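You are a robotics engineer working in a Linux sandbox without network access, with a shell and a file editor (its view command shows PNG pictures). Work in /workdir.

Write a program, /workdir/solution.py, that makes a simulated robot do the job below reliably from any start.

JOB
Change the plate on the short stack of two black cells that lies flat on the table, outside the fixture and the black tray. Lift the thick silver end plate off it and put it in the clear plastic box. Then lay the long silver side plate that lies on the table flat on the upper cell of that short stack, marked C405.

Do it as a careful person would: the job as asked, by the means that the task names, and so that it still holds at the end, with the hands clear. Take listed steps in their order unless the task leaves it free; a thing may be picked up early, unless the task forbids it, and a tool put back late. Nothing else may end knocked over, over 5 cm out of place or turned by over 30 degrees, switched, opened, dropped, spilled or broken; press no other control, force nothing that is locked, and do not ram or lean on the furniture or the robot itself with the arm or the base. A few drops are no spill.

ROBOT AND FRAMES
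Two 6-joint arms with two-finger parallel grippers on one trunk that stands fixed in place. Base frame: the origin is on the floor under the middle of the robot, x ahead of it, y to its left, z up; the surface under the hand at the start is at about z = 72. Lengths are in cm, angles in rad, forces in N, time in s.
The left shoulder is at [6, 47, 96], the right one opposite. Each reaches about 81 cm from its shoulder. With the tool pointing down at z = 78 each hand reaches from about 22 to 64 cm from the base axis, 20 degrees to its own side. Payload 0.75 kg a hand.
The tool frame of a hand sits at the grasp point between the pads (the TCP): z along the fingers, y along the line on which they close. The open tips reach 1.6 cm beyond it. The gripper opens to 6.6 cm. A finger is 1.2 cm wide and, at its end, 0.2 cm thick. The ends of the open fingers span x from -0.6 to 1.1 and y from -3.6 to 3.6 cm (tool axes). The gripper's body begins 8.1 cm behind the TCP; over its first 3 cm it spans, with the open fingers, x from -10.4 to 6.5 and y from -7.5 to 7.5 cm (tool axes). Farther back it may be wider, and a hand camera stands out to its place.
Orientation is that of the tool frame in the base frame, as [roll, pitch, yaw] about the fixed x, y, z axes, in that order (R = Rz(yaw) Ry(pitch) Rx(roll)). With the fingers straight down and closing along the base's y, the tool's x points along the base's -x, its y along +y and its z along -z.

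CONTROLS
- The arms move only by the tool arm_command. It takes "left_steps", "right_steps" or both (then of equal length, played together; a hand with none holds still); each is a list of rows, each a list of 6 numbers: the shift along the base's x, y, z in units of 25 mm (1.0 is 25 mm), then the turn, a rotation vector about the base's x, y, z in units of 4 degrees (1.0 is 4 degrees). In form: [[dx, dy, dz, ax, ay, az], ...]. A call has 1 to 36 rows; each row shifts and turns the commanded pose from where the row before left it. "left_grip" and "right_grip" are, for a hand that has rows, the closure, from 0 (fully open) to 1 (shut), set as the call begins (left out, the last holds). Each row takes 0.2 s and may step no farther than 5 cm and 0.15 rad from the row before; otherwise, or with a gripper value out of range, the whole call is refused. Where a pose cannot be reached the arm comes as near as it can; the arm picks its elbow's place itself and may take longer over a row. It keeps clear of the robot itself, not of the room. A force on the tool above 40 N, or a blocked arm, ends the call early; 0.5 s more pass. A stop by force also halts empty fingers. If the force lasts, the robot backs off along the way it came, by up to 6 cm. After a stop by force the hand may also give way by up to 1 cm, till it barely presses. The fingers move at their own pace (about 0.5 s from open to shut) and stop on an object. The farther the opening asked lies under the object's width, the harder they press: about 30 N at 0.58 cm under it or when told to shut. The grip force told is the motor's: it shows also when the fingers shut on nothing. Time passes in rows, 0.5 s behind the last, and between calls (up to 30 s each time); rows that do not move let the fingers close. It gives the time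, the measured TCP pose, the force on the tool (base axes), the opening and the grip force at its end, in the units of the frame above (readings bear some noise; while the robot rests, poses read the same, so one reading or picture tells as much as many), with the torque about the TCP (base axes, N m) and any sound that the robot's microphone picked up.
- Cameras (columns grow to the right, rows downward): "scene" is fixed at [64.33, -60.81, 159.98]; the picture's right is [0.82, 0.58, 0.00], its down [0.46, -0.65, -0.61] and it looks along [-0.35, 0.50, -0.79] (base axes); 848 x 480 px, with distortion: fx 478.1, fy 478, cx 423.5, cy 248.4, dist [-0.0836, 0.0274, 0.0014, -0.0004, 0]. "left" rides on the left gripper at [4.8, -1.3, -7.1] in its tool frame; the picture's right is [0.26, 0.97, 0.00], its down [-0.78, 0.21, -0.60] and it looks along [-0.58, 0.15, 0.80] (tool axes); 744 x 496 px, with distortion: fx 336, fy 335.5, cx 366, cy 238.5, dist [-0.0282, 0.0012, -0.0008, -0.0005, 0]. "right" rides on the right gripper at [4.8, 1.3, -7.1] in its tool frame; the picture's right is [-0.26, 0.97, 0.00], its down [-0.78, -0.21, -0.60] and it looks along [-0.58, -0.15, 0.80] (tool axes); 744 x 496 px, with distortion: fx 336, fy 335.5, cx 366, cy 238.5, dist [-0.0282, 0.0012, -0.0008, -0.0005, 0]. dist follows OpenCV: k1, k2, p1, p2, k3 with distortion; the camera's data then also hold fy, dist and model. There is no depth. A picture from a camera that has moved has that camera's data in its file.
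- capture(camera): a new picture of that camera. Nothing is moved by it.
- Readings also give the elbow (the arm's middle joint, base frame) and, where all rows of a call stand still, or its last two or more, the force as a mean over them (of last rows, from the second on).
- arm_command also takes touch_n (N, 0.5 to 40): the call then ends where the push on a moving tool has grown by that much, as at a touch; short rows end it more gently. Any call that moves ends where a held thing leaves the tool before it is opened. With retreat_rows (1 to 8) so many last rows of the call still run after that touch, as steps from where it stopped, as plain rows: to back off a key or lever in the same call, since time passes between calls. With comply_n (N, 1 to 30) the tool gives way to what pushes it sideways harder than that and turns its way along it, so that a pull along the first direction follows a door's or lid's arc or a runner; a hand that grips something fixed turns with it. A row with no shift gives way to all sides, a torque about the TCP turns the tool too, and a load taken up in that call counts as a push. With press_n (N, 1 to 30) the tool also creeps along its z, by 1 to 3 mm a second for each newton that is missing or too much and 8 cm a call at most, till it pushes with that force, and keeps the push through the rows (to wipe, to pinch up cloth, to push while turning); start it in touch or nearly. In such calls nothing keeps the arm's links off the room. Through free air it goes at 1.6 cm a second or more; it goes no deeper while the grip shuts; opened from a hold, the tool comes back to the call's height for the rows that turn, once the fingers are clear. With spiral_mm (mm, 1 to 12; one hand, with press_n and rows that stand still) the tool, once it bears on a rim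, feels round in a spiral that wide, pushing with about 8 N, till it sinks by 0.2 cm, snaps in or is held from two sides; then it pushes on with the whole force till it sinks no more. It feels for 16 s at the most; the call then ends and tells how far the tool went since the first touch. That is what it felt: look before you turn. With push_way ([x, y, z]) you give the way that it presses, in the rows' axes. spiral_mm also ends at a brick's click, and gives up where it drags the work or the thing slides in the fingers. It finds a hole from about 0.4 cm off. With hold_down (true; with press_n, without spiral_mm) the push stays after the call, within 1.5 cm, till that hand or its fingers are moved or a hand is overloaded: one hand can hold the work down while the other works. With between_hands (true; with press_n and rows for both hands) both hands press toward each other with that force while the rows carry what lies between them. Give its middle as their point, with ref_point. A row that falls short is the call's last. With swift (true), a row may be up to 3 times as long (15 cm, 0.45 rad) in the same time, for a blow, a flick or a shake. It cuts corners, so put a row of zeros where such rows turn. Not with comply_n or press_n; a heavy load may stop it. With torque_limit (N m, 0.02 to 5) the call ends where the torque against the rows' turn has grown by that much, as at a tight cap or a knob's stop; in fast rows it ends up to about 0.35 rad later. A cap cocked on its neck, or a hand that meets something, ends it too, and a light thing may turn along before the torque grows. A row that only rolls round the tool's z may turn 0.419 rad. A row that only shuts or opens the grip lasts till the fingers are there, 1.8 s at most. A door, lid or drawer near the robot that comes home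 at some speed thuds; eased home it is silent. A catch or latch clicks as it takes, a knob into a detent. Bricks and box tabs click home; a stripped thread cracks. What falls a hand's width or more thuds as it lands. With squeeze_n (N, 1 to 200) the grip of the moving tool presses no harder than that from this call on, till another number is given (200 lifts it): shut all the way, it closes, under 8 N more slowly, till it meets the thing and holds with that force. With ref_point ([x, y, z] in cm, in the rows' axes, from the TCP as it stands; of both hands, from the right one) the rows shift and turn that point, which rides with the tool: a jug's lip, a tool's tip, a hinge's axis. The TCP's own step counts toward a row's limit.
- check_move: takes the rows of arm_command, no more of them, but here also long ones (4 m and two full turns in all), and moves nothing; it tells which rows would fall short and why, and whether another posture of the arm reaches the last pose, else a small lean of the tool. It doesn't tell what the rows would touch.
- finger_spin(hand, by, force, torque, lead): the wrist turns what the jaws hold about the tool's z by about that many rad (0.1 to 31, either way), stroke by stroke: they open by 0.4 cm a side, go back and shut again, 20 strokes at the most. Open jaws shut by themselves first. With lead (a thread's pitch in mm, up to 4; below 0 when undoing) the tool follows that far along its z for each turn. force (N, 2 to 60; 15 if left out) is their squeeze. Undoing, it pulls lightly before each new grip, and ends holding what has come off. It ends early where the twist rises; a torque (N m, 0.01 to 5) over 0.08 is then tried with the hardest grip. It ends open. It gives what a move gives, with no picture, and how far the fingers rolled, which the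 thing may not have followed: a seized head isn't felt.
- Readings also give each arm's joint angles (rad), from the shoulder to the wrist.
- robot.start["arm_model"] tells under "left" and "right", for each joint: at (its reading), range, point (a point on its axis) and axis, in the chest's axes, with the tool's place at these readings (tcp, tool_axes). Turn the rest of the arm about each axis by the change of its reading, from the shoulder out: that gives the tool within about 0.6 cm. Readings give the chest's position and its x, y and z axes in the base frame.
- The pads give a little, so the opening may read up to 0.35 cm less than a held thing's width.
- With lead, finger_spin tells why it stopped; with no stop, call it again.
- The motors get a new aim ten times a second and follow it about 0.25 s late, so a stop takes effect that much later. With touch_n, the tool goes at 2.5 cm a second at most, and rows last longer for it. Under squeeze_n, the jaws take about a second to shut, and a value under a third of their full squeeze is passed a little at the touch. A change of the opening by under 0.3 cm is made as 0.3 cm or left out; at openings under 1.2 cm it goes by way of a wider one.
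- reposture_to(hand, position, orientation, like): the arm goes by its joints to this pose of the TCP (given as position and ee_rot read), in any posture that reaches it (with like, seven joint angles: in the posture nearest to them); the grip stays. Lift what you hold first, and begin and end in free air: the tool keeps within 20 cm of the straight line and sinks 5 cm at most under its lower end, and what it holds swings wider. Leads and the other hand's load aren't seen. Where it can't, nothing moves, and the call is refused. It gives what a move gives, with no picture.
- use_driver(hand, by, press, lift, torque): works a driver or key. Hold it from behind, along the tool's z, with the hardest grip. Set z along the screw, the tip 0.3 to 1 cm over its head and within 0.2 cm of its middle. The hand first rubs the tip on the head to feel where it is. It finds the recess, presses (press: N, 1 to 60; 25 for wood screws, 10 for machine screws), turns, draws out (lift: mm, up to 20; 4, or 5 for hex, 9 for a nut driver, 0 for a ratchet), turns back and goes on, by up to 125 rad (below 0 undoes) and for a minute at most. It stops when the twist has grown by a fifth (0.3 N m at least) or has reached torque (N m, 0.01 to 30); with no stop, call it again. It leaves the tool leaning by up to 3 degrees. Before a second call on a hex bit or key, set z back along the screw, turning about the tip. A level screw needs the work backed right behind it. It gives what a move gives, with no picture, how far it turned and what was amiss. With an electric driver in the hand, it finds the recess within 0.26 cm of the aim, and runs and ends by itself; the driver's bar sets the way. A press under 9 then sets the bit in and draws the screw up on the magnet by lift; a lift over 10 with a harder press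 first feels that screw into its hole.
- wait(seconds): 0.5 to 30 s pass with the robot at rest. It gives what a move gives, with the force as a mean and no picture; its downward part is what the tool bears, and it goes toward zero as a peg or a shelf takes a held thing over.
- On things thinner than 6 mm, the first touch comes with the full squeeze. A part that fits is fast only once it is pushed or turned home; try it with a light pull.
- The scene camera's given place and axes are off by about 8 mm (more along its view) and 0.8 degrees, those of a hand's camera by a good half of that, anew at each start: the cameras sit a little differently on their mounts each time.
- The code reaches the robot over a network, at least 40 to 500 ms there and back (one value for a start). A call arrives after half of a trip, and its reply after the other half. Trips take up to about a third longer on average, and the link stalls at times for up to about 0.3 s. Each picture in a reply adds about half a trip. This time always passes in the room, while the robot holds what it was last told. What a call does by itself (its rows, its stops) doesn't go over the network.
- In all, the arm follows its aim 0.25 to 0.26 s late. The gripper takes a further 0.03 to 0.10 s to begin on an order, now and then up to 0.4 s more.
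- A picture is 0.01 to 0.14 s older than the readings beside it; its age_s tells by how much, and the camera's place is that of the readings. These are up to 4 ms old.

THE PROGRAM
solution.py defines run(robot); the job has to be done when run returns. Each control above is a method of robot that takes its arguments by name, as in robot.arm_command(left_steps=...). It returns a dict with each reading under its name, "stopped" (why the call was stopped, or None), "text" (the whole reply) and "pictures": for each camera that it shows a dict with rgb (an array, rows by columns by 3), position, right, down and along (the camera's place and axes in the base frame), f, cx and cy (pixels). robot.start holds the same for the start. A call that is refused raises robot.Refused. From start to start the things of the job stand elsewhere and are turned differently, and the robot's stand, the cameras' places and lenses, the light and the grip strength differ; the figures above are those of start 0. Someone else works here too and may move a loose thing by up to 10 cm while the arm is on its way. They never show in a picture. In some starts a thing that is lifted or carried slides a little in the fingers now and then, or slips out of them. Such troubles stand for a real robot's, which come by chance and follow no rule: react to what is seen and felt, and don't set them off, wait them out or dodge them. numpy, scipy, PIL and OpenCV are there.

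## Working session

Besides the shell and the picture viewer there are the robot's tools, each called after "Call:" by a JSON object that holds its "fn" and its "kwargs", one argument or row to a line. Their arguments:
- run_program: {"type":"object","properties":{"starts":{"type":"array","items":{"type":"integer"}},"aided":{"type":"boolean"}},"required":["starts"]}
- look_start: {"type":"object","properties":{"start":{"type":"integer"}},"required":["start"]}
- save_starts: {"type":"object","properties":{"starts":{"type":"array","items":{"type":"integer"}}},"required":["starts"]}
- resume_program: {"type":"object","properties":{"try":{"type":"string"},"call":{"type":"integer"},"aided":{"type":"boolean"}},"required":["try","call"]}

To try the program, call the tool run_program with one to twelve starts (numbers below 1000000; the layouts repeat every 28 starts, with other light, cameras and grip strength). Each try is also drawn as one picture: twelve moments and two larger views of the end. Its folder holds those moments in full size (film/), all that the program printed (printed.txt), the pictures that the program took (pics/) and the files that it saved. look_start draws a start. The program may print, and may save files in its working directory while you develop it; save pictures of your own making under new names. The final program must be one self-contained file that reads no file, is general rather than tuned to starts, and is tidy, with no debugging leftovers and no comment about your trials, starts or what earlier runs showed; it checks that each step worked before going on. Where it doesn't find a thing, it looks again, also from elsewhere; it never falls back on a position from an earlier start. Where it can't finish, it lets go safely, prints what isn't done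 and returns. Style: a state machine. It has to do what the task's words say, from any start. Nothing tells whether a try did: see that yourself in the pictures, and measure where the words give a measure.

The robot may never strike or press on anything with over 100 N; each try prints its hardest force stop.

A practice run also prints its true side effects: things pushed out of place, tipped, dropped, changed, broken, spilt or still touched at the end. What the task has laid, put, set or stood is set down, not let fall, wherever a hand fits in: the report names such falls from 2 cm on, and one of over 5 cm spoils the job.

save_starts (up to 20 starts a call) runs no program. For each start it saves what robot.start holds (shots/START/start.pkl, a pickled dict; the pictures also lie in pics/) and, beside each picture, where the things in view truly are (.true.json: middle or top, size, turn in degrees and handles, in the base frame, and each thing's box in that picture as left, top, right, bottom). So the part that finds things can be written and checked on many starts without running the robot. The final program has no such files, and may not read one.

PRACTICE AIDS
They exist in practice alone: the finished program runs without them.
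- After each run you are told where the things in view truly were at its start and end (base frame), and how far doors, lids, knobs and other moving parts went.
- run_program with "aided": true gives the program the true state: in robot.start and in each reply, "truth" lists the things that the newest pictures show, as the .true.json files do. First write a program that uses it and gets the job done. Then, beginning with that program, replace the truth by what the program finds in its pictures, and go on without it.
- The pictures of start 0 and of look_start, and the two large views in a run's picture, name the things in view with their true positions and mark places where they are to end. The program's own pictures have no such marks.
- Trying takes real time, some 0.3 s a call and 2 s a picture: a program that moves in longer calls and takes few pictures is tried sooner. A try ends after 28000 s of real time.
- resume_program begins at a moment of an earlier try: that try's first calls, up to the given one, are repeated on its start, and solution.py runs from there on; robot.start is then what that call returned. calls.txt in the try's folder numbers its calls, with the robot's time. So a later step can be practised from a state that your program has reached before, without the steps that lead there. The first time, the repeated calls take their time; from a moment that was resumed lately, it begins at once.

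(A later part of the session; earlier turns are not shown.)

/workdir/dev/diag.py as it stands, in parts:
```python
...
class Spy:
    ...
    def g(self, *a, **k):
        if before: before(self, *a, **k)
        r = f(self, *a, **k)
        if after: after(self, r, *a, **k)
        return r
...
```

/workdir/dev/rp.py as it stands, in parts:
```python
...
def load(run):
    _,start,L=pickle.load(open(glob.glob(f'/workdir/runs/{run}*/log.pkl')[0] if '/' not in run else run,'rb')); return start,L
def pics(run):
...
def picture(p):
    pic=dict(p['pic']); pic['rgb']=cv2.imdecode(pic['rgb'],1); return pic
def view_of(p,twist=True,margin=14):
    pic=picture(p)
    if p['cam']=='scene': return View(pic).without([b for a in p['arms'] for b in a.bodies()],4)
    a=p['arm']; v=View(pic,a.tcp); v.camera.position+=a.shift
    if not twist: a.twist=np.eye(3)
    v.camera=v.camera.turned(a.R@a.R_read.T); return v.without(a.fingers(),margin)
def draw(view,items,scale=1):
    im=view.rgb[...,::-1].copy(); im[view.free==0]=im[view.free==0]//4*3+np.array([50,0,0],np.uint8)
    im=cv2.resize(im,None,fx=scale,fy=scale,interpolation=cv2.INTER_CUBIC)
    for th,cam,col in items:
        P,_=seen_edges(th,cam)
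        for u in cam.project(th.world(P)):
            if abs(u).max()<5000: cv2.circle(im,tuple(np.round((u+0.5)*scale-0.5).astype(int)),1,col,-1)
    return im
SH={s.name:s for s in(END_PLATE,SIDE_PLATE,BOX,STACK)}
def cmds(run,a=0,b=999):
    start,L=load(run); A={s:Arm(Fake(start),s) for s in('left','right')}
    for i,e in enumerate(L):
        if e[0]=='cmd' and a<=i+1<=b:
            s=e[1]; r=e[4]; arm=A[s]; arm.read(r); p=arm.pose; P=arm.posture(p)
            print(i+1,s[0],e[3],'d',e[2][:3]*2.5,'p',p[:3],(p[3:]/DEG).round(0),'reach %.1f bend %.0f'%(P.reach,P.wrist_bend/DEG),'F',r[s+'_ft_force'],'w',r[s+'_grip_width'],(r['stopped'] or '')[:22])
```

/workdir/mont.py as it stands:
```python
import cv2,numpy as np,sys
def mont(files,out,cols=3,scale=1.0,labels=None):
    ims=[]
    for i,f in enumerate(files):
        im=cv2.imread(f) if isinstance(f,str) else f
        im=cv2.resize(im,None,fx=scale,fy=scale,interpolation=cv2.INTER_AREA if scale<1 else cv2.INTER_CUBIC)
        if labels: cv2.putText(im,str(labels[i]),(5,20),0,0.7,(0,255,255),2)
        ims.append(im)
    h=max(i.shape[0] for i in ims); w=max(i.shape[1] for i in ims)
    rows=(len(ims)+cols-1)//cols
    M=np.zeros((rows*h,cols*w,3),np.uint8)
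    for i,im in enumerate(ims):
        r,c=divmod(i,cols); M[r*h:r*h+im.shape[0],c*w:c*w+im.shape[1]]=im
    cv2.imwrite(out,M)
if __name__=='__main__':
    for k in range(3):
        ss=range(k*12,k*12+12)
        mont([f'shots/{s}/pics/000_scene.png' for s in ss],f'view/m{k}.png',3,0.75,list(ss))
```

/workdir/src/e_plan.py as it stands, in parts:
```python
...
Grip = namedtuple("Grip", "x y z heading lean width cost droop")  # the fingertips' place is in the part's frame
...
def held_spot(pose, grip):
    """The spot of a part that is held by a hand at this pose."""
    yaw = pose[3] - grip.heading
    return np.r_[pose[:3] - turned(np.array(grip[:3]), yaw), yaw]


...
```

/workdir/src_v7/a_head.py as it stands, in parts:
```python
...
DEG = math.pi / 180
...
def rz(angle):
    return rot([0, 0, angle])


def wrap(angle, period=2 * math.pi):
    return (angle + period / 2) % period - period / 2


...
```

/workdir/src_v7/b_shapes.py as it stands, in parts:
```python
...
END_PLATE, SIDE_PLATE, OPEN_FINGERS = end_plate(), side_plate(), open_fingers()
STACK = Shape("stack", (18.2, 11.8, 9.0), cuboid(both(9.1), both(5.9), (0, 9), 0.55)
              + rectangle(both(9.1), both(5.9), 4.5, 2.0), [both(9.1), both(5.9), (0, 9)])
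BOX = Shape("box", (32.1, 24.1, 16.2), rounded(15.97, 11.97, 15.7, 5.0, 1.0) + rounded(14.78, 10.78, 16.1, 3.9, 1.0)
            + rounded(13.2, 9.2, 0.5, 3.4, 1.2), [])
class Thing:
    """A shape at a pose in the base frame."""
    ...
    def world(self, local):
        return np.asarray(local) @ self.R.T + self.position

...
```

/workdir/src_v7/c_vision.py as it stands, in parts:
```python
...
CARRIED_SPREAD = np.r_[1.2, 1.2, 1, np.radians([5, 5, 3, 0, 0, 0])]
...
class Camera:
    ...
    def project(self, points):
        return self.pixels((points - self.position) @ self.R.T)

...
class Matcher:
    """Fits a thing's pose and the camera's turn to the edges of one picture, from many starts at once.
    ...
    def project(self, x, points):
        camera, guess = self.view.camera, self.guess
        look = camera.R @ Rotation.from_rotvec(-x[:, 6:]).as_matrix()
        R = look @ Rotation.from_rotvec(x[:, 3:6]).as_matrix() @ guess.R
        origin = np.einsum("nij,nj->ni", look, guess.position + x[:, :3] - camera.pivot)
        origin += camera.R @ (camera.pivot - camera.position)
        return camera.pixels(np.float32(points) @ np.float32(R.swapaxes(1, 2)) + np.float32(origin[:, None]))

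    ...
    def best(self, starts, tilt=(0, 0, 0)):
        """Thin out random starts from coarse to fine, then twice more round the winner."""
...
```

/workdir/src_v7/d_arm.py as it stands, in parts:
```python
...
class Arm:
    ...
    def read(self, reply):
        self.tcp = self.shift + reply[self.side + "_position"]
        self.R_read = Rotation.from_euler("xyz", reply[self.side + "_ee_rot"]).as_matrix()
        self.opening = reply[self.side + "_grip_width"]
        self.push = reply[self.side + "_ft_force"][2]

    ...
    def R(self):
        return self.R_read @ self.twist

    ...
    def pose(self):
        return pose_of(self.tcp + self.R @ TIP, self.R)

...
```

```bash
cd /workdir; cat > /tmp/r1.py <<'EOF'
exec(open('/workdir/dev/rp.py').read())
cmds('035_start67',19,33); print(); cmds('035_start66',42,52); print(); cmds('035_start55',20,28)
for r in ('035_start66','035_start67'):
  for p in pics(r)[:13]: print(r,p['n'],p['cam'],p['state'],p['T'][BOX].position, round(p['T'][BOX].yaw/DEG), p['T'][END_PLATE].position)
P=pics('035_start67'); p=P[5]; v=view_of(p)
im=draw(v,[(p['T'][END_PLATE],v.camera,(0,255,0))],3)
cv2.imwrite('/workdir/view/a.png',im[200:900,400:1400])
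EOF
python3 /tmp/r1.py
```

```text
19 r 4 d [0. 0. 0.] p [49.82 -2.92 81.53] [77. 30.  5.] reach 55.4 bend 53 F [-7.0, -8.0, 7.8] w 0.58 
21 r 7 d [0. 0. 3.] p [49.28 -3.4  81.68] [76. 28.  7.] reach 55.6 bend 57 F [-4.2, -3.8, -6.6] w 0.58 
22 r 20 d [-2.51 -1.84  3.36] p [46.8  -5.45 83.62] [48. 27.  4.] reach 49.8 bend 37 F [18.5, 16.8, -10.1] w 0.58 
23 r 9 d [-1.83  2.6  11.41] p [45.45 -2.31 94.29] [47. 28.  5.] reach 53.2 bend 52 F [2.2, 0.3, -14.9] w 0.58 
24 r 20 d [ -7.5  -16.68   0.74] p [ 38.18 -18.73  97.58] [102.  33.   9.] reach 46.4 bend 78 F [17.5, 9.6, -5.6] w 0.58 
25 r 3 d [-0.36 -0.28 -2.54] p [ 37.67 -19.25  95.19] [104.  30.   6.] reach 44.7 bend 73 F [17.2, 7.0, -5.2] w 0.58 
26 r 14 d [ -2.96 -10.22  -0.16] p [ 34.62 -29.35  96.53] [162.  31.   3.] reach 46.1 bend 100 F [-16.0, -5.1, -8.4] w 0.58 
28 r 4 d [-0.7  -5.23  0.  ] p [ 34.21 -34.52  95.73] [163.  30.   6.] reach 44.3 bend 100 F [16.8, 6.1, -5.9] w 0.58 
29 r 2 d [-0.3  -0.14  0.8 ] p [ 34.08 -34.76  96.56] [163.  29.   5.] reach 44.2 bend 100 F [16.7, 4.0, -5.8] w 0.58 
30 r 10 d [ -0.12   0.11 -19.63] p [ 34.52 -34.46  80.33] [161.  25.   5.] reach 38.9 bend 69 F [4.6, 3.8, 1.9] w 0.0 stopped in row 10 (rig
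31 r 4 d [0. 0. 0.] p [ 34.46 -34.36  80.37] [161.  25.   5.] reach 38.8 bend 69 F [3.9, 3.1, 0.8] w 1.39 
32 r 5 d [-0.79 -0.25  6.5 ] p [ 33.34 -34.78  86.09] [162.  26.   5.] reach 39.2 bend 79 F [-0.9, 0.7, -8.7] w 1.39 
33 r 4 d [0. 0. 0.] p [ 33.44 -34.8   86.22] [161.  26.   5.] reach 39.3 bend 79 F [-1.0, 0.5, -7.5] w 6.6 

42 r 4 d [0. 0. 0.] p [50.26 -1.26 80.99] [72. 27. -1.] reach 55.6 bend 48 F [-0.7, -1.3, 7.2] w 0.58 
44 r 7 d [0. 0. 3.] p [49.71 -1.78 81.02] [72. 25.  0.] reach 55.7 bend 51 F [-0.2, -0.7, -7.2] w 0.58 
45 r 24 d [-8.47  1.11  3.47] p [41.23 -0.93 83.15] [42. 25. -2.] reach 50.7 bend 42 F [13.0, 18.1, -13.2] w 0.58 
46 r 11 d [-5.24  3.   11.34] p [36.39  2.38 93.91] [42. 26. -2.] reach 53.1 bend 57 F [1.2, 0.9, -15.5] w 0.58 
47 r 22 d [ -1.94 -15.32   0.58] p [ 34.62 -12.4   96.75] [110.  30.   5.] reach 46.8 bend 73 F [16.8, 14.8, -5.1] w 0.58 
48 r 4 d [-0.23 -0.46 -2.26] p [ 34.44 -13.15  94.66] [113.  27.   0.] reach 44.8 bend 66 F [18.2, 12.9, -5.0] w 0.58 
49 r 17 d [  2.98 -12.15  -0.17] p [ 35.96 -23.09  96.53] [176.  29.  -4.] reach 49.2 bend 100 F [-3.7, -2.9, -2.3] w 0.0 stopped in row 14 (rig
50 r 4 d [0. 0. 0.] p [ 35.96 -23.07  96.54] [176.  29.  -4.] reach 49.2 bend 100 F [-3.4, -2.3, -1.4] w 1.4 
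51 r 5 d [-1.71 -0.95  6.5 ] p [ 34.39 -24.06 101.92] [175.  30.  -2.] reach 50.4 bend 109 F [-1.0, -0.5, -9.9] w 1.4 
52 r 4 d [0. 0. 0.] p [ 34.4  -24.05 102.12] [175.  30.  -2.] reach 50.4 bend 109 F [6.1, 3.3, -3.7] w 6.59 

20 r 4 d [0. 0. 0.] p [50.11 -2.71 81.51] [95. 35. -3.] reach 55.0 bend 53 F [-2.3, -2.1, 11.5] w 0.57 
22 r 7 d [0. 0. 3.] p [49.62 -3.23 81.51] [95. 33. -1.] reach 55.2 bend 55 F [-3.3, -1.3, -4.9] w 0.57 
23 r 14 d [-3.58 -0.72  3.5 ] p [45.81 -4.31 83.21] [75. 31. -1.] reach 49.5 bend 37 F [19.5, 15.8, -12.5] w 0.57 
24 r 10 d [-1.08  2.98 11.8 ] p [45.26 -0.91 94.29] [75. 34. -2.] reach 53.0 bend 50 F [2.2, 2.0, -14.8] w 0.57 
25 r 21 d [-11.98 -28.28   0.72] p [ 40.9  -13.87  97.8 ] [44. 36. -5.] reach 41.4 bend 36 F [-2.1, -3.0, -2.3] w 0.0 stopped in row 11 (rig
26 r 4 d [0. 0. 0.] p [ 40.9  -13.88  97.82] [44. 36. -5.] reach 41.4 bend 36 F [-5.7, -5.3, -4.5] w 1.4 
27 r 5 d [-1.69 -1.77  6.5 ] p [ 39.41 -15.54 103.1 ] [44. 34. -5.] reach 42.9 bend 47 F [1.1, 2.1, -9.4] w 1.4 
28 r 4 d [0. 0. 0.] p [ 39.32 -15.45 103.32] [44. 34. -5.] reach 42.9 bend 47 F [2.1, 3.6, -5.1] w 6.6 
035_start66 1 scene survey [ 38. -25.  72.] 0 [54.8 -3.  81. ]
035_start66 2 scene approach [ 38. -25.  72.] 0 [54.8 -3.  81. ]
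035_start66 3 left approach [ 38. -25.  72.] 0 [54.8 -3.  81. ]
035_start66 4 left hover [ 38. -25.  72.] 0 [54.8 -3.  81. ]
035_start66 5 scene grasp [ 38. -25.  72.] 0 [54.8 -3.2 81. ]
035_start66 6 scene survey [ 38. -25.  72.] 0 [50.  -1.2 81. ]
035_start66 7 scene approach [ 42.1 -27.9  72. ] 0 [50.  -1.2 81. ]
035_start66 8 right approach [ 43.3 -28.7  72. ] 0 [50.  -1.2 81. ]
035_start66 9 right hover [ 43.3 -28.7  72. ] 0 [50.  -1.2 81. ]
035_start66 10 scene grasp [ 43.3 -28.7  72. ] 0 [50.1 -1.2 81. ]
035_start66 11 scene survey [ 43.3 -28.8  72. ] 0 [ 40.6 -28.8  72.4]
035_start66 12 right survey [ 43.3 -28.8  72. ] 0 [ 40.6 -28.8  72.4]
035_start66 13 scene approach [ 43.3 -28.8  72. ] 0 [ 40.6 -28.8  72.4]
035_start67 1 scene survey [ 35.4 -29.   72. ] -10 [49.8 -3.  81. ]
035_start67 2 scene approach [ 35.4 -29.   72. ] -10 [49.8 -3.  81. ]
035_start67 3 right approach [ 35.4 -29.   72. ] -10 [49.8 -3.  81. ]
035_start67 4 right hover [ 35.4 -29.   72. ] -10 [49.8 -3.  81. ]
035_start67 5 scene grasp [ 35.4 -29.   72. ] -10 [49.7 -3.  81. ]
035_start67 6 scene aim [ 35.4 -29.   72. ] -10 [ 34.9 -29.2  95.5]
035_start67 7 scene survey [ 34.2 -30.2  72. ] -4 [ 34.8 -33.5  72.4]
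035_start67 8 scene approach [ 34.2 -30.2  72. ] -4 [ 34.8 -33.5  72.4]
035_start67 9 left approach [ 34.2 -30.2  72. ] -4 [ 34.8 -33.5  72.4]
035_start67 10 left hover [ 34.2 -30.2  72. ] -4 [ 34.8 -33.5  72.4]
035_start67 11 scene grasp [ 34.2 -30.2  72. ] -4 [ 34.8 -33.5  72.4]
035_start67 12 scene aim [ 34.2 -30.2  72. ] -4 [ 34.8 -33.5  72.4]
035_start67 13 scene survey [ 34.2 -30.2  72. ] -4 [ 34.8 -33.5  72.4]
```

View /workdir/view/a.png

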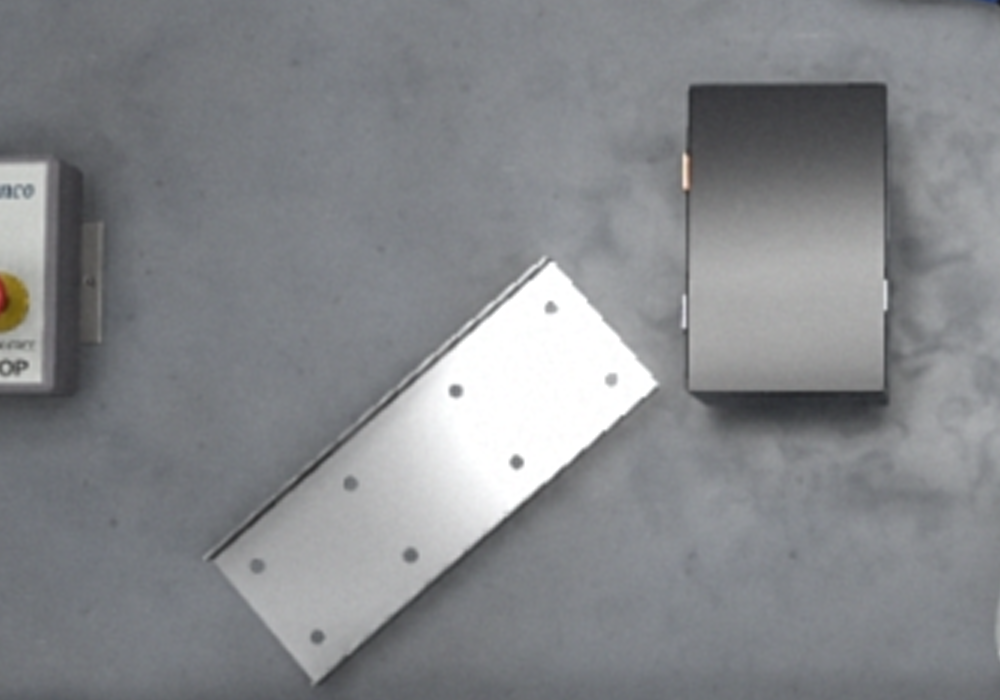

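```bash
cd /workdir; cat > /tmp/r2.py <<'EOF'
exec(open('/workdir/dev/rp.py').read())
P=pics('035_start67'); p=P[5]; v=view_of(p); g=Grip(*p['grip']); arm=p['arms'][1]
x,y,z,yaw=held_spot(arm.pose,g); th=Thing(END_PLATE,[x,y,z],rz(yaw))
m=Matcher(v,th,CARRIED_SPREAD).best(4000); print(m.quality,m.share,m.thing.position-th.position,Rotation.from_matrix(m.thing.R@th.R.T).as_rotvec()/DEG)
m2=Matcher(v,th,CARRIED_SPREAD/2).best(4000); print(m2.quality,m2.share,m2.thing.position-th.position)
u=v.camera.project(th.position)*4
a=draw(v,[(m.thing,v.camera,(0,0,255))],4); b=draw(v,[(m2.thing,v.camera,(0,255,0))],4)
s=lambda im: im[int(u[1])-300:int(u[1])+300,int(u[0])-300:int(u[0])+300]
cv2.imwrite('/workdir/view/a.png',np.hstack([s(a),s(b)]))
EOF
python3 /tmp/r2.py; grep -h "load q" runs/03[0-5]*/diag.txt | wc -l; grep -H "load q" runs/03[0-5]*/diag.txt | sed 's/runs.//;s/.diag.txt: *//' | sort -t q -k2 | head -40
```

```text
0.38889202492774566 0.7119341563786008 [ 0.91  4.91 -1.3 ] [-9.39  1.78 -1.6 ]
0.5422096252441406 0.4050632911392405 [-0.19 -0.67 -0.7 ]
153
031_start39load q0.15 err [-0.1  0.6  0.8] 0 true tilt 4
030_start19load q0.26 err [ 3.3 -0.2  1.1] 1 true tilt 1
030_start24load q0.30 err [3.5 2.2 0.9] 1 true tilt 3
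032_start46load q0.31 err [-1.1  2.4  2.2] -1 true tilt 2
031_start28load q0.33 err [ 0.8 -1.4  0.6] -0 true tilt 2
032_start42load q0.35 err [ 1.  -0.3  0.7] -1 true tilt 6
031_start29load q0.36 err [ 0.5 -0.8  1.6] 1 true tilt 8
031_start35load q0.36 err [-1.   0.5  1.5] 1 true tilt 2
033_start57load q0.38 err [1.6 4.4 2.2] -1 true tilt 8
035_start67load q0.39 err [0.3 4.6 0.5] -0 true tilt 1
032_start45load q0.40 err [ 0.1 -0.3  2.1] -1 true tilt 4
030_start21load q0.40 err [ 1.5 -0.3  1. ] -1 true tilt 4
033_start56load q0.41 err [ 0.  -0.   0.3] -0 true tilt 2
032_start42load q0.41 err [ 0.9 -0.2  1.1] -2 true tilt 6
031_start31load q0.41 err [-1.7  0.2  1.3] -2 true tilt 5
030_start2load q0.42 err [2.8 1.1 3.8] 0 true tilt 9
033_start56load q0.43 err [-0.4 -1.2  0.7] -1 true tilt 3
032_start40load q0.43 err [-0.6  0.3  0.6] -3 true tilt 1
030_start25load q0.43 err [-0.8  0.8  0.5] -4 true tilt 3
031_start31load q0.43 err [-1.7  0.3  1.1] -0 true tilt 6
033_start55load q0.43 err [-1.8 -0.7  2.2] 1 true tilt 6
030_start19load q0.43 err [0.9 0.2 0.6] -1 true tilt 3
030_start22load q0.44 err [-0.4 -0.2  2.6] 2 true tilt 8
032_start51load q0.44 err [-0.5  1.3  0.8] -2 true tilt 4
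030_start23load q0.44 err [-1.9 -0.6  0.7] -0 true tilt 3
033_start53load q0.44 err [0.3 1.6 0.4] 1 true tilt 2
035_start65load q0.45 err [ 0.5 -1.6  1.3] -0 true tilt 4
032_start46load q0.45 err [-1.1  1.6  2.6] -1 true tilt 6
030_start18load q0.45 err [1.3 0.2 0.7] 0 true tilt 2
031_start33load q0.46 err [-0.1 -1.   1. ] 1 true tilt 5
031_start35load q0.46 err [-0.9  0.5  1.5] 1 true tilt 2
031_start39load q0.46 err [0.1 1.3 0.4] -0 true tilt 1
030_start26load q0.47 err [ 0.4 -0.1  0.9] 2 true tilt 6
032_start41load q0.47 err [ 0.5 -0.1  1.6] 2 true tilt 6
030_start22load q0.47 err [-0.5 -0.3  1.2] 2 true tilt 3
031_start33load q0.47 err [-0.6 -1.6  1. ] 0 true tilt 3
035_start52load q0.47 err [-0.9 -0.   1.2] -0 true tilt 4
032_start46load q0.47 err [-1.2  2.2  1.5] -1 true tilt 1
031_start31load q0.47 err [-1.6  0.1  1. ] -0 true tilt 4
033_start58load q0.47 err [-1.8  1.7  0.8] 1 true tilt 3
```

View /workdir/view/a.png

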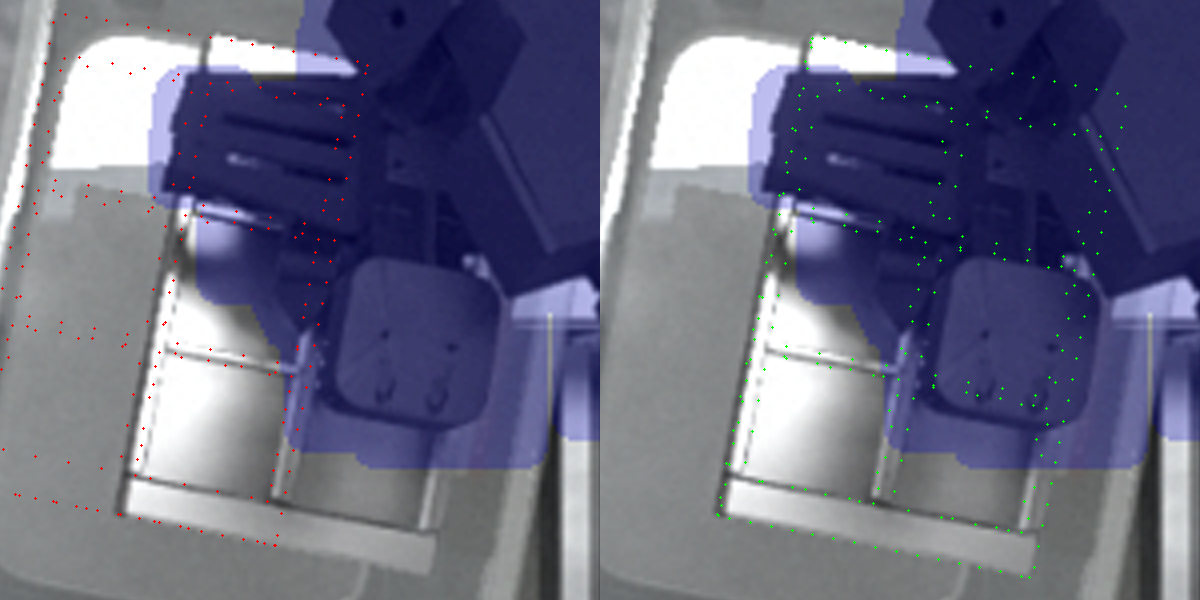

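```bash
cd /workdir; cat > dev/k1.py <<'EOF'
exec(open('/workdir/dev/rp.py').read())
import os
runs=sorted(os.path.basename(os.path.dirname(f)) for f in glob.glob('/workdir/runs/03[0-9]_*/log.pkl'))
part=int(sys.argv[1]); out=[]
for r in runs[part::2]:
    P=pics(f'/workdir/runs/{r}/log.pkl'); 
    if not P[0]['T']: continue
    for p in P:
        if p['state']!='aim' or p['cam']!='scene': continue
        sh=SH[p['shape']]; g=Grip(*p['grip']); tr=p['T'].get(sh)
        arm=min(p['arms'],key=lambda a:a.opening)
        x,y,z,yaw=held_spot(arm.pose,g); th=Thing(sh,[x,y,z],rz(yaw)); v=view_of(p)
        S=p['things']['stack'][0]-p['T'][STACK].position; S[2]=0
        c=tr.raw['centre']; true=np.array(c)-[0,0,sh.size[2]/2]+S
        res={}
        for name,k in(('full',1),('half',.5),('q',.3)):
            m=Matcher(v,th,CARRIED_SPREAD*k).best(4000 if k==1 else 2000)
            seen=m.thing.world(g[:3]); sight,error=seen-v.camera.position,seen-arm.pose[:3]; error-=sight*(error@sight)/(sight@sight)
            res[name]=(m.quality,m.share,error[:2],wrap(m.thing.yaw-yaw))
        out.append((r,p['n'],sh.name,(true-th.position)[:2],wrap(tr.yaw-yaw,math.pi),res))
pickle.dump(out,open(f'/tmp/k1_{part}.pkl','wb'))
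EOF
(python3 dev/k1.py 0 & python3 dev/k1.py 1; wait); cat > /tmp/k2.py <<'EOF'
import pickle,numpy as np
np.set_printoptions(suppress=True,precision=1)
O=pickle.load(open('/tmp/k1_0.pkl','rb'))+pickle.load(open('/tmp/k1_1.pkl','rb'))
L=np.linalg.norm
for sh in('end plate','side plate'):
    A=[o for o in O if o[2]==sh]; print(sh,len(A),'prior',np.percentile([L(o[3]) for o in A],[50,90,100]))
    for k in('full','half','q'):
        print('  ',k,np.percentile([L(o[3]-(o[5][k][2] if o[5][k][0]>.365 else 0)) for o in A],[50,90,97,100]))
for o in O:
    if max(L(o[3]-o[5][k][2]) for k in o[5])>1.7 or L(o[3])>2: print(o[0],o[1],o[2][:3],'need',o[3],round(o[4]*57),' | '.join(f'{k} q{v[0]:.2f} s{v[1]:.2f} {v[2]} {v[3]*57:.0f}' for k,v in o[5].items()))
EOF
python3 /tmp/k2.py
```

```text
end plate 70 prior [0.8 1.4 3.2]
   full [0.6 1.5 2.2 5.8]
   half [0.5 1.3 1.9 3.2]
   q [0.5 1.2 2.1 3.2]
side plate 83 prior [0.8 1.6 2.4]
   full [0.4 0.9 1.2 2.1]
   half [0.3 0.9 1.2 2.1]
   q [0.3 0.9 1.7 2.4]
030_start19 12 end need [-2.2  0.6] -1 full q0.26 s0.40 [-1.  1.] 4 | half q0.25 s0.40 [-1.1  1.3] 2 | q q0.25 s0.40 [-1.   1.3] 2
030_start24 11 end need [-2.6 -1.8] -1 full q0.30 s0.40 [-3.3  2.1] -1 | half q0.20 s0.40 [-0.6  2.7] 1 | q q0.11 s0.40 [-0.  -0.9] 3
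031_start28 25 end need [0.8 0.3] 0 full q0.33 s0.61 [0.8 6.1] 2 | half q0.31 s0.40 [1.  0.7] 2 | q q0.30 s0.40 [0.9 0.7] 1
031_start36 22 sid need [-0.6  2.4] -1 full q0.60 s0.67 [-0.3  0.2] -1 | half q0.59 s0.67 [-0.2  0.3] -1 | q q0.59 s0.67 [-0.2  0.3] -1
031_start36 28 sid need [-0.1  2.4] 2 full q0.48 s0.83 [-0.2  1.3] 2 | half q0.46 s0.83 [-0.1  1.2] 2 | q q0.23 s0.84 [0.7 0.7] 0
032_start44 21 end need [-1.  -0.4] -2 full q0.51 s1.00 [0. 1.] -3 | half q0.48 s0.72 [-0.5  0.2] -2 | q q0.49 s0.70 [-0.4  0.2] -1
032_start46 17 end need [ 0.2 -1.3] 1 full q0.31 s0.73 [0.  0.8] 1 | half q0.31 s0.73 [0.  0.8] 1 | q q0.31 s0.73 [0.  0.7] 1
032_start50 22 sid need [-1.2 -1.9] -1 full q0.64 s0.69 [-1.5 -1.1] -2 | half q0.64 s0.69 [-1.5 -1.1] -2 | q q0.38 s0.64 [-0.7 -0.3] -1
035_start67 6 end need [-0.1 -0.5] -2 full q0.39 s0.71 [0.9 5.1] -2 | half q0.54 s0.41 [-0.2 -0.5] -2 | q q0.52 s0.41 [-0.2 -0.4] -1
030_start2 12 end need [-0.5 -1. ] -3 full q0.42 s0.77 [0.5 0.7] -3 | half q0.40 s0.77 [0.5 0.7] -3 | q q0.36 s0.72 [0.2 0.7] -3
030_start25 23 end need [-2.1 -0.3] 1 full q0.43 s0.57 [-2.6  0.4] -2 | half q0.41 s0.60 [-2.5  0.5] -1 | q q0.27 s0.60 [-0.9  0.1] 1
031_start35 8 end need [ 0.2 -0.1] -1 full q0.36 s0.60 [0.2 5.8] 1 | half q0.31 s0.40 [ 0.1 -0. ] -2 | q q0.30 s0.40 [ 0. -0.] -2
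032_start43 19 sid need [ 0.6 -1.5] -4 full q0.61 s0.46 [ 1.1 -1.7] -3 | half q0.60 s0.46 [ 1.  -1.7] -2 | q q0.12 s0.55 [0.9 0.2] 1
033_start53 14 end need [-0.2 -2. ] -1 full q0.47 s0.59 [-0.3 -0.3] -0 | half q0.46 s0.59 [-0.3 -0.3] -1 | q q0.44 s0.58 [-0.3 -0.3] -1
033_start57 16 end need [-0.3 -0.8] -3 full q0.38 s0.77 [0.7 0.6] -4 | half q0.38 s0.76 [0.6 0.6] -4 | q q0.37 s0.76 [0.6 0.6] -3
```

```bash
cd /workdir; tail -c +8700 runs/035_start55/diag.txt | cut -c1-170; ls runs/035_start55/film
```

```text
t 550
    mount q0.71 [ 0.24 -0.06 -0.42]
    #55 end plate q0.60 s0.87 err [-0.4  0.2  4.1] 3 LEAN 26 true tilt 25
[hover] call 171 t 563
    mount q0.73 [ 0.11 -0.13 -0.42]
    #56 end plate q0.57 s0.43 err [ 1.2 -0.8  4.3] 5 LEAN 27 true tilt 25
    mount q0.75 [ 0.16 -0.09 -0.4 ]
    #57 end plate q0.46 s0.40 err [ 1.5 -1.2  3.9] 5 LEAN 26 true tilt 25
[grasp] call 177 t 581
    lowered: off [ 0.8 -0.6  1. ] [ 1.   1.6 -0.9]
    shut 1.65
[flatten] call 186 t 596
    lowered: off [ 0.5 -0.4  2. ] [-0.1  1.1  0.9]
[survey] call 195 t 614
    #59 end plate NONE q0.31
    #59 end plate NONE q0.30
    mount q0.83 [ 0.17 -0.13 -0.43]
    #60 end plate q0.60 s0.91 err [-0.4 -0.6  4.6] 2 LEAN 50 true tilt 50
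    #60 stack q0.54 s0.91 err [-2.  -0.5  0.4] -0
    #60 box q0.57 s1.00 err [-1.5  0.   2.8] 0
    #60 side plate q0.60 s1.00 err [-1.8 -0.3  0.9] -1
[choose] call 201 t 628
    plan left c5.0 draw grip [ 8.3 -2.8] pick [42.7  6.7 78.6] [-64.  60.  -6.] place [41.  10.4 72.5] [-52.  10.   0.] reach [38.9 47.8]
[approach] call 201 t 628
    mount q0.79 [ 0.23 -0.13 -0.41]
    #62 end plate q0.61 s0.84 err [-0.3 -0.5  4.4] 3 LEAN 48 true tilt 50
[hover] call 205 t 642
    mount q0.77 [ 0.08 -0.17 -0.39]
    #63 end plate q0.44 s0.40 err [ 1.7 -0.8  5.1] 4 LEAN 53 true tilt 50
    mount q0.75 [ 0.07 -0.13 -0.34]
    #64 end plate NONE q0.36
Setback: the end plate isn't under the hand.
[recover] call 211 t 662
[survey] call 211 t 662
    mount q0.82 [ 0.19 -0.12 -0.48]
    #66 end plate q0.58 s0.84 err [-0.4 -0.6  4.6] 2 LEAN 50 true tilt 50
    #66 stack q0.54 s0.91 err [-2.1 -0.5  0.1] -0
    #66 box q0.57 s1.00 err [-1.5  0.   2.8] 0
    #66 side plate q0.60 s1.00 err [-1.8 -0.3  0.9] -1
[choose] call 218 t 679
    plan left c5.0 draw grip [ 8.3 -2.8] pick [42.7  6.6 78.7] [-64.  60.  -6.] place [41.  10.4 72.5] [-52.  10.   0.] reach [38.9 47.8]
[approach] call 218 t 679
    mount q0.80 [ 0.2  -0.08 -0.38]
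    #68 end plate q0.61 s0.83 err [-0.2 -0.5  4.4] 3 LEAN 48 true tilt 50
[hover] call 222 t 693
    mount q0.75 [ 0.09 -0.1  -0.36]
    #69 end plate q0.45 s0.40 err [ 1.7 -0.7  5.1] 4 LEAN 53 true tilt 50
    mount q0.75 [ 0.01 -0.07 -0.43]
    #70 end plate NONE q0.35
Setback: the end plate isn't under the hand.
[recover] call 228 t 712
[give_up] call 228 t 712
Not done: the end plate isn't in the box.
Not done: the side plate isn't laid on the stack.
00_0s.png
01_38s.png
02_86s.png
03_124s.png
04_177s.png
05_230s.png
06_303s.png
07_415s.png
08_513s.png
09_563s.png
10_642s.png
11_725s.png
```

```bash
cd /workdir; cat > /tmp/r3.py <<'EOF'
exec(open('/workdir/dev/rp.py').read())
P=pics('035_start55')
ims=[]
for n in (8,26,55,56,60,62,64,66,68):
    p=P[n-1]; im=picture(p)['rgb'][...,::-1].copy(); cv2.putText(im,f'{n} {p["cam"]} {p["state"]}',(10,30),0,1,(0,255,255),2); ims.append(cv2.resize(im,(558,372)))
    print(n,p['T'][END_PLATE].raw)
cv2.imwrite('/workdir/view/a.png',np.vstack([np.hstack(ims[i:i+3]) for i in(0,3,6)]))
EOF
python3 /tmp/r3.py | cut -c1-330
```

```text
8 {'name': 'end plate', 'centre': [41.5, -9.6, 86.2], 'size': [18.2, 11.8, 2.0], 'yaw': -142.0, 'tilt': 25, 'foot_top_z': [81.0, 91.4]}
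26 {'name': 'end plate', 'centre': [41.5, -9.6, 86.2], 'size': [18.2, 11.8, 2.0], 'yaw': -142.0, 'tilt': 25, 'foot_top_z': [81.0, 91.4]}
55 {'name': 'end plate', 'centre': [41.5, -9.6, 86.2], 'size': [18.2, 11.8, 2.0], 'yaw': -142.0, 'tilt': 25, 'foot_top_z': [81.0, 91.4]}
56 {'name': 'end plate', 'centre': [41.5, -9.6, 86.2], 'size': [18.2, 11.8, 2.0], 'yaw': -142.0, 'tilt': 25, 'foot_top_z': [81.0, 91.4]}
60 {'name': 'end plate', 'centre': [34.7, 5.6, 77.1], 'size': [18.2, 11.8, 2.0], 'yaw': -161.0, 'tilt': 50, 'foot_top_z': [72.0, 82.3]}
62 {'name': 'end plate', 'centre': [34.7, 5.6, 77.1], 'size': [18.2, 11.8, 2.0], 'yaw': -161.0, 'tilt': 50, 'foot_top_z': [72.0, 82.3]}
64 {'name': 'end plate', 'centre': [34.7, 5.6, 77.1], 'size': [18.2, 11.8, 2.0], 'yaw': -161.0, 'tilt': 50, 'foot_top_z': [72.0, 82.3]}
66 {'name': 'end plate', 'centre': [34.7, 5.6, 77.1], 'size': [18.2, 11.8, 2.0], 'yaw': -161.0, 'tilt': 50, 'foot_top_z': [72.0, 82.3]}
68 {'name': 'end plate', 'centre': [34.7, 5.6, 77.1], 'size': [18.2, 11.8, 2.0], 'yaw': -161.0, 'tilt': 50, 'foot_top_z': [72.0, 82.3]}
```

View /workdir/view/a.png

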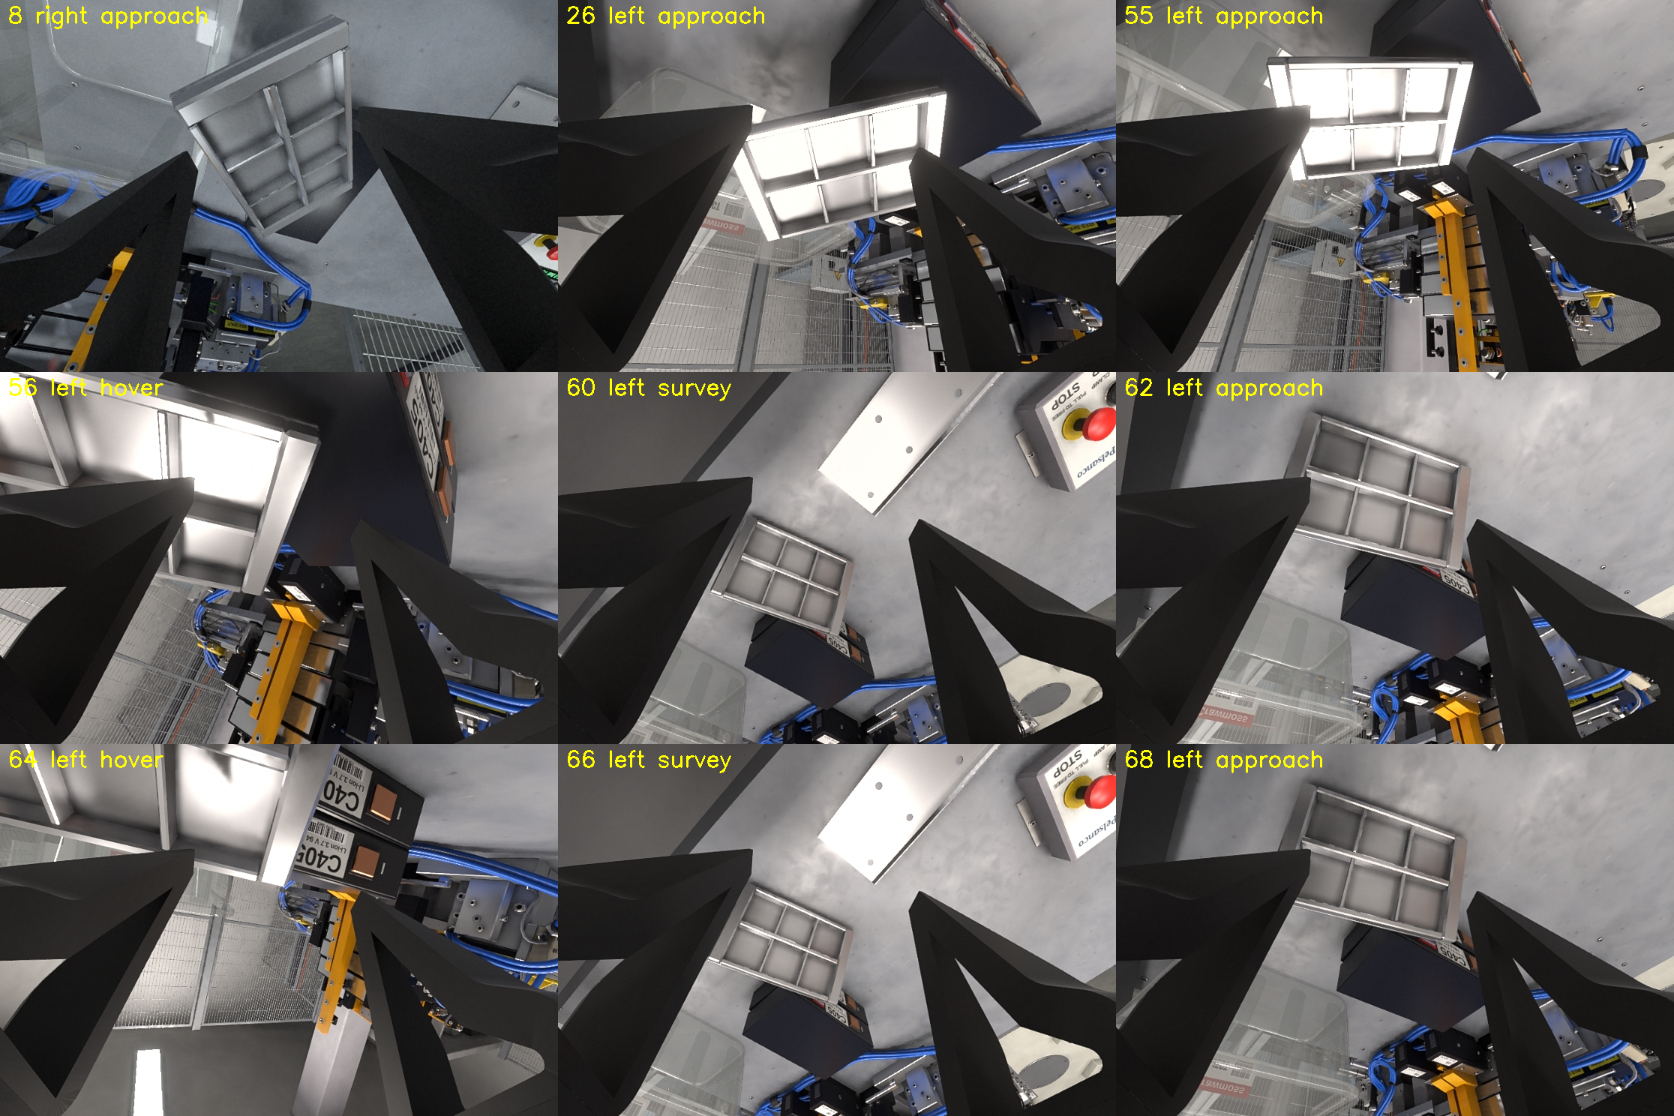

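```bash
cd /workdir; head -c 1500 dev/sl.py; echo; echo ----; head -c 1500 dev/sl2.py; echo; echo ---; cat > /tmp/k3.py <<'EOF'
exec(open('/workdir/dev/rp.py').read())
import os,re
runs=sorted(os.path.basename(os.path.dirname(f)) for f in glob.glob('/workdir/runs/03[0-9]_*/log.pkl'))
for r in runs:
    txt=open(f'/workdir/runs/{r}/diag.txt').read(); sl='slipped out' in txt
    P=pics(f'/workdir/runs/{r}/log.pkl'); out=''
    if not P[0]['T']: continue
    for p in P:
        if p['state']!='aim' or p['cam']!='scene': continue
        sh=SH[p['shape']]; g=Grip(*p['grip']); tr=p['T'].get(sh); arm=min(p['arms'],key=lambda a:a.opening)
        x,y,z,yaw=held_spot(arm.pose,g)
        out+=f' {sh.name[0]}{z+sh.size[2]/2-tr.raw["centre"][2]:4.1f}/t{tr.raw.get("tilt",0)}'
    print(r,'S' if sl else ' ',out)
EOF
python3 /tmp/k3.py
```

```text
exec(open('/workdir/dev/rp.py').read())
import re
# every hold: air time, rise, whether it ended in a slip
for d in sorted(sum([glob.glob(f'/workdir/runs/{a}*/') for a in sys.argv[1:]],[])):
    try: start,L=load(d+'log.pkl')
    except Exception: continue
    A={s:Arm(Fake(start),s) for s in('left','right')}; hold=None; out=[]
    for i,e in enumerate(L):
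        if e[0]!='cmd': continue
        s=e[1]; r=e[4]; arm=A[s]; arm.read(r); w=arm.opening; gf=r[s+'_grip_force']
        if hold is None:
            if gf>15 and 0.07<w<2: hold=dict(s=s,t=r['t'],p=arm.pose,w=w,gf=gf,n=i+1,up=None,ws=[w])
        elif hold['s']==s:
            if w<0.07 or gf<10:
                slip=w<0.07
                out.append('%s%s n%d-%d w%.2f gf%.0f lean%.0f T%.0f %s'%(s[0],'E' if hold['w']>0.4 else 'S',hold['n'],i+1,hold['w'],hold['gf'],hold['p'][4]/DEG,r['t']-(hold['up'] or r['t']),
                   'SLIP dz%.1f dxy%.0f'%(arm.pose[2]-hold['p'][2],apart(arm.pose,hold['p'])) if slip else ''))
                hold=None
            elif hold['up'] is None: hold['up']=r['t']
    print(d[14:-1],' | '.join(out))

----
exec(open('/workdir/dev/rp.py').read())
import os,re
rows=[]
for d in sorted(glob.glob('/workdir/runs/0[234]*_*')):
    run=os.path.basename(d)
    if run<(sys.argv[1] if len(sys.argv)>1 else '029') or not os.path.exists(d+'/log.pkl'): continue
    start,L=load(run); txt=open(d+'/diag.txt').read(); out=[]
    for m in re.finditer(r'lowered: off \[([^\]]*)\][^\n]*\n(?:   STOP[^\n]*\n)?    shut ([\d.]+)\n(?:    [^\n]*\n)*?\[(lift|draw)\] call (\d+) t (\d+)',txt):
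        c=int(m[4]); above=float(m[1].split()[2]); w=float(m[2])
        e=[e for e in L[:c] if e[0]=='cmd'][-1]; s=e[1]; F=e[4][s+'_grip_force']; t0=e[4]['t']; z0=e[4][s+'_position'][2]; res=''; first=None
        for e in L[c:]:
            if e[0]!='cmd': continue
            if first is None: first=e[4]['t']-0.2*e[3]-0.5
            if e[4][s+'_grip_width']<0.07: res='SLIP@%.0fs/%.0fcm'%(e[4]['t']-first,e[4][s+'_position'][2]-z0); break
            if e[4][s+'_grip_width']>w+0.5: break
        if m[3]=='lift': out.append('%s%s %.0fN %+.1f %s'%('E' if w>0.4 else 'S',s[0],F,above,res)); rows.append((w>0.4,F,above,bool(res),run))
    print(run,' | '.join(out))

---
030_start12    e 0.6/t5 s-0.1/t3 s 0.1/t2
030_start18    e 1.5/t3 s 0.4/t2
030_start19 S  e 0.8/t1 e 0.0/t3 s 0.0/t4 s-0.3/t2
030_start2    e 2.2/t9 s-0.3/t2
030_start20    e 0.6/t2 s 0.2/t4 s-0.2/t2
030_start21    e 0.2/t4 s 0.4/t4 s 0.1/t2
030_start22    e 0.5/t4 s 0.8/t8 s 0.4/t3
030_start23 S  e 0.2/t3 s 0.8/t1 s 2.6/t8
030_start24 S  e 0.5/t3 s 0.0/t1
030_start25 S  e 0.2/t6 e-0.1/t3 s-0.0/t5
030_start26    e-0.1/t6 s 0.4/t3
030_start27    e 0.0/t4 s 0.7/t2 s-0.1/t2
031_start28    e 0.1/t2 s 0.4/t2 s-0.2/t3
031_start29    e 0.1/t8 s-0.5/t5
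031_start30    e 1.1/t4 s-0.6/t3
031_start31    e 0.2/t6 e 0.3/t4 e 0.3/t5 s-0.4/t7 s 1.9/t8
031_start32    e-0.3/t6 s-0.2/t3
031_start33 S  e 0.4/t5 s 0.2/t3
031_start34    e 0.7/t2 s 0.6/t1
031_start35    e 1.2/t2 e 1.1/t2 s 0.2/t2 s 1.4/t2
031_start36    e 0.4/t6 s-0.2/t2 s-1.2/t6
031_start37    e-0.8/t10 s 0.2/t3 s 0.1/t2
031_start38    e 0.8/t1 s-0.5/t4
031_start39    e 0.3/t1 s 0.4/t4 s 0.4/t3
032_start40 S  e 0.4/t1 s 0.9/t4 s 1.3/t2
032_start41 S  e 0.5/t6 s 0.2/t6 s 1.0/t5
032_start42    e-0.0/t6 s-0.1/t6
032_start43    e 0.5/t4 s-1.9/t7
032_start44    e 1.2/t4 s 0.3/t5
032_start45    e 1.1/t10 e 1.1/t7 s 0.2/t3 s 1.2/t4
032_start46 S  e 1.3/t1 e 1.9/t2 s 1.4/t6 s 0.1/t2
032_start47    e 0.0/t3 e-0.7/t8 s-0.3/t4
032_start48    e 0.6/t2 s 0.2/t4 s-0.2/t2
032_start49    e 0.2/t4 s-0.0/t8
032_start50    e 0.4/t4 s-0.9/t6 s 0.4/t1
032_start51 S  e 0.0/t4 s 0.1/t8 s 1.0/t8
033_start52    e-0.4/t6
033_start53 S  e 0.9/t4 e 0.0/t3 e 1.0/t5 s 0.0/t2
033_start54    e-0.1/t6 s-0.5/t6 s-0.2/t5
033_start55 S  e 1.1/t6
033_start56    e 0.1/t3 s-0.0/t2
033_start57    e 0.7/t8 s 0.3/t2 s 0.0/t0
033_start58    e 0.3/t3 s-0.5/t3
033_start59    e 0.6/t6 e 0.3/t3 e 0.3/t4 s-0.3/t9 s 1.0/t3
033_start60    e 0.5/t10 e 0.5/t9 s 0.7/t3
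033_start61 S  e 0.2/t3 s-0.2/t6
033_start62 S 
033_start63    e 1.3/t4
035_start52    e-0.3/t7 s 0.2/t4
035_start55 S 
035_start58    e 1.1/t3 s-0.5/t3
035_start62 S  e 1.4/t3 s 1.6/t2
035_start63    e 1.3/t3 s 0.2/t2 s 1.4/t3
035_start64 S  e 1.1/t6 s-0.0/t5 s 1.0/t7
035_start65    e-0.8/t10 s 0.3/t4 s-0.0/t2
035_start66 S  s-0.6/t4
035_start67 S  e 0.3/t1 s 0.5/t4 s 0.6/t2
035_start68    e 0.1/t4 s 0.3/t1
035_start69    e 0.2/t6 s 0.1/t5 s 0.1/t1
035_start70    e-0.1/t6 s-1.7/t10
```

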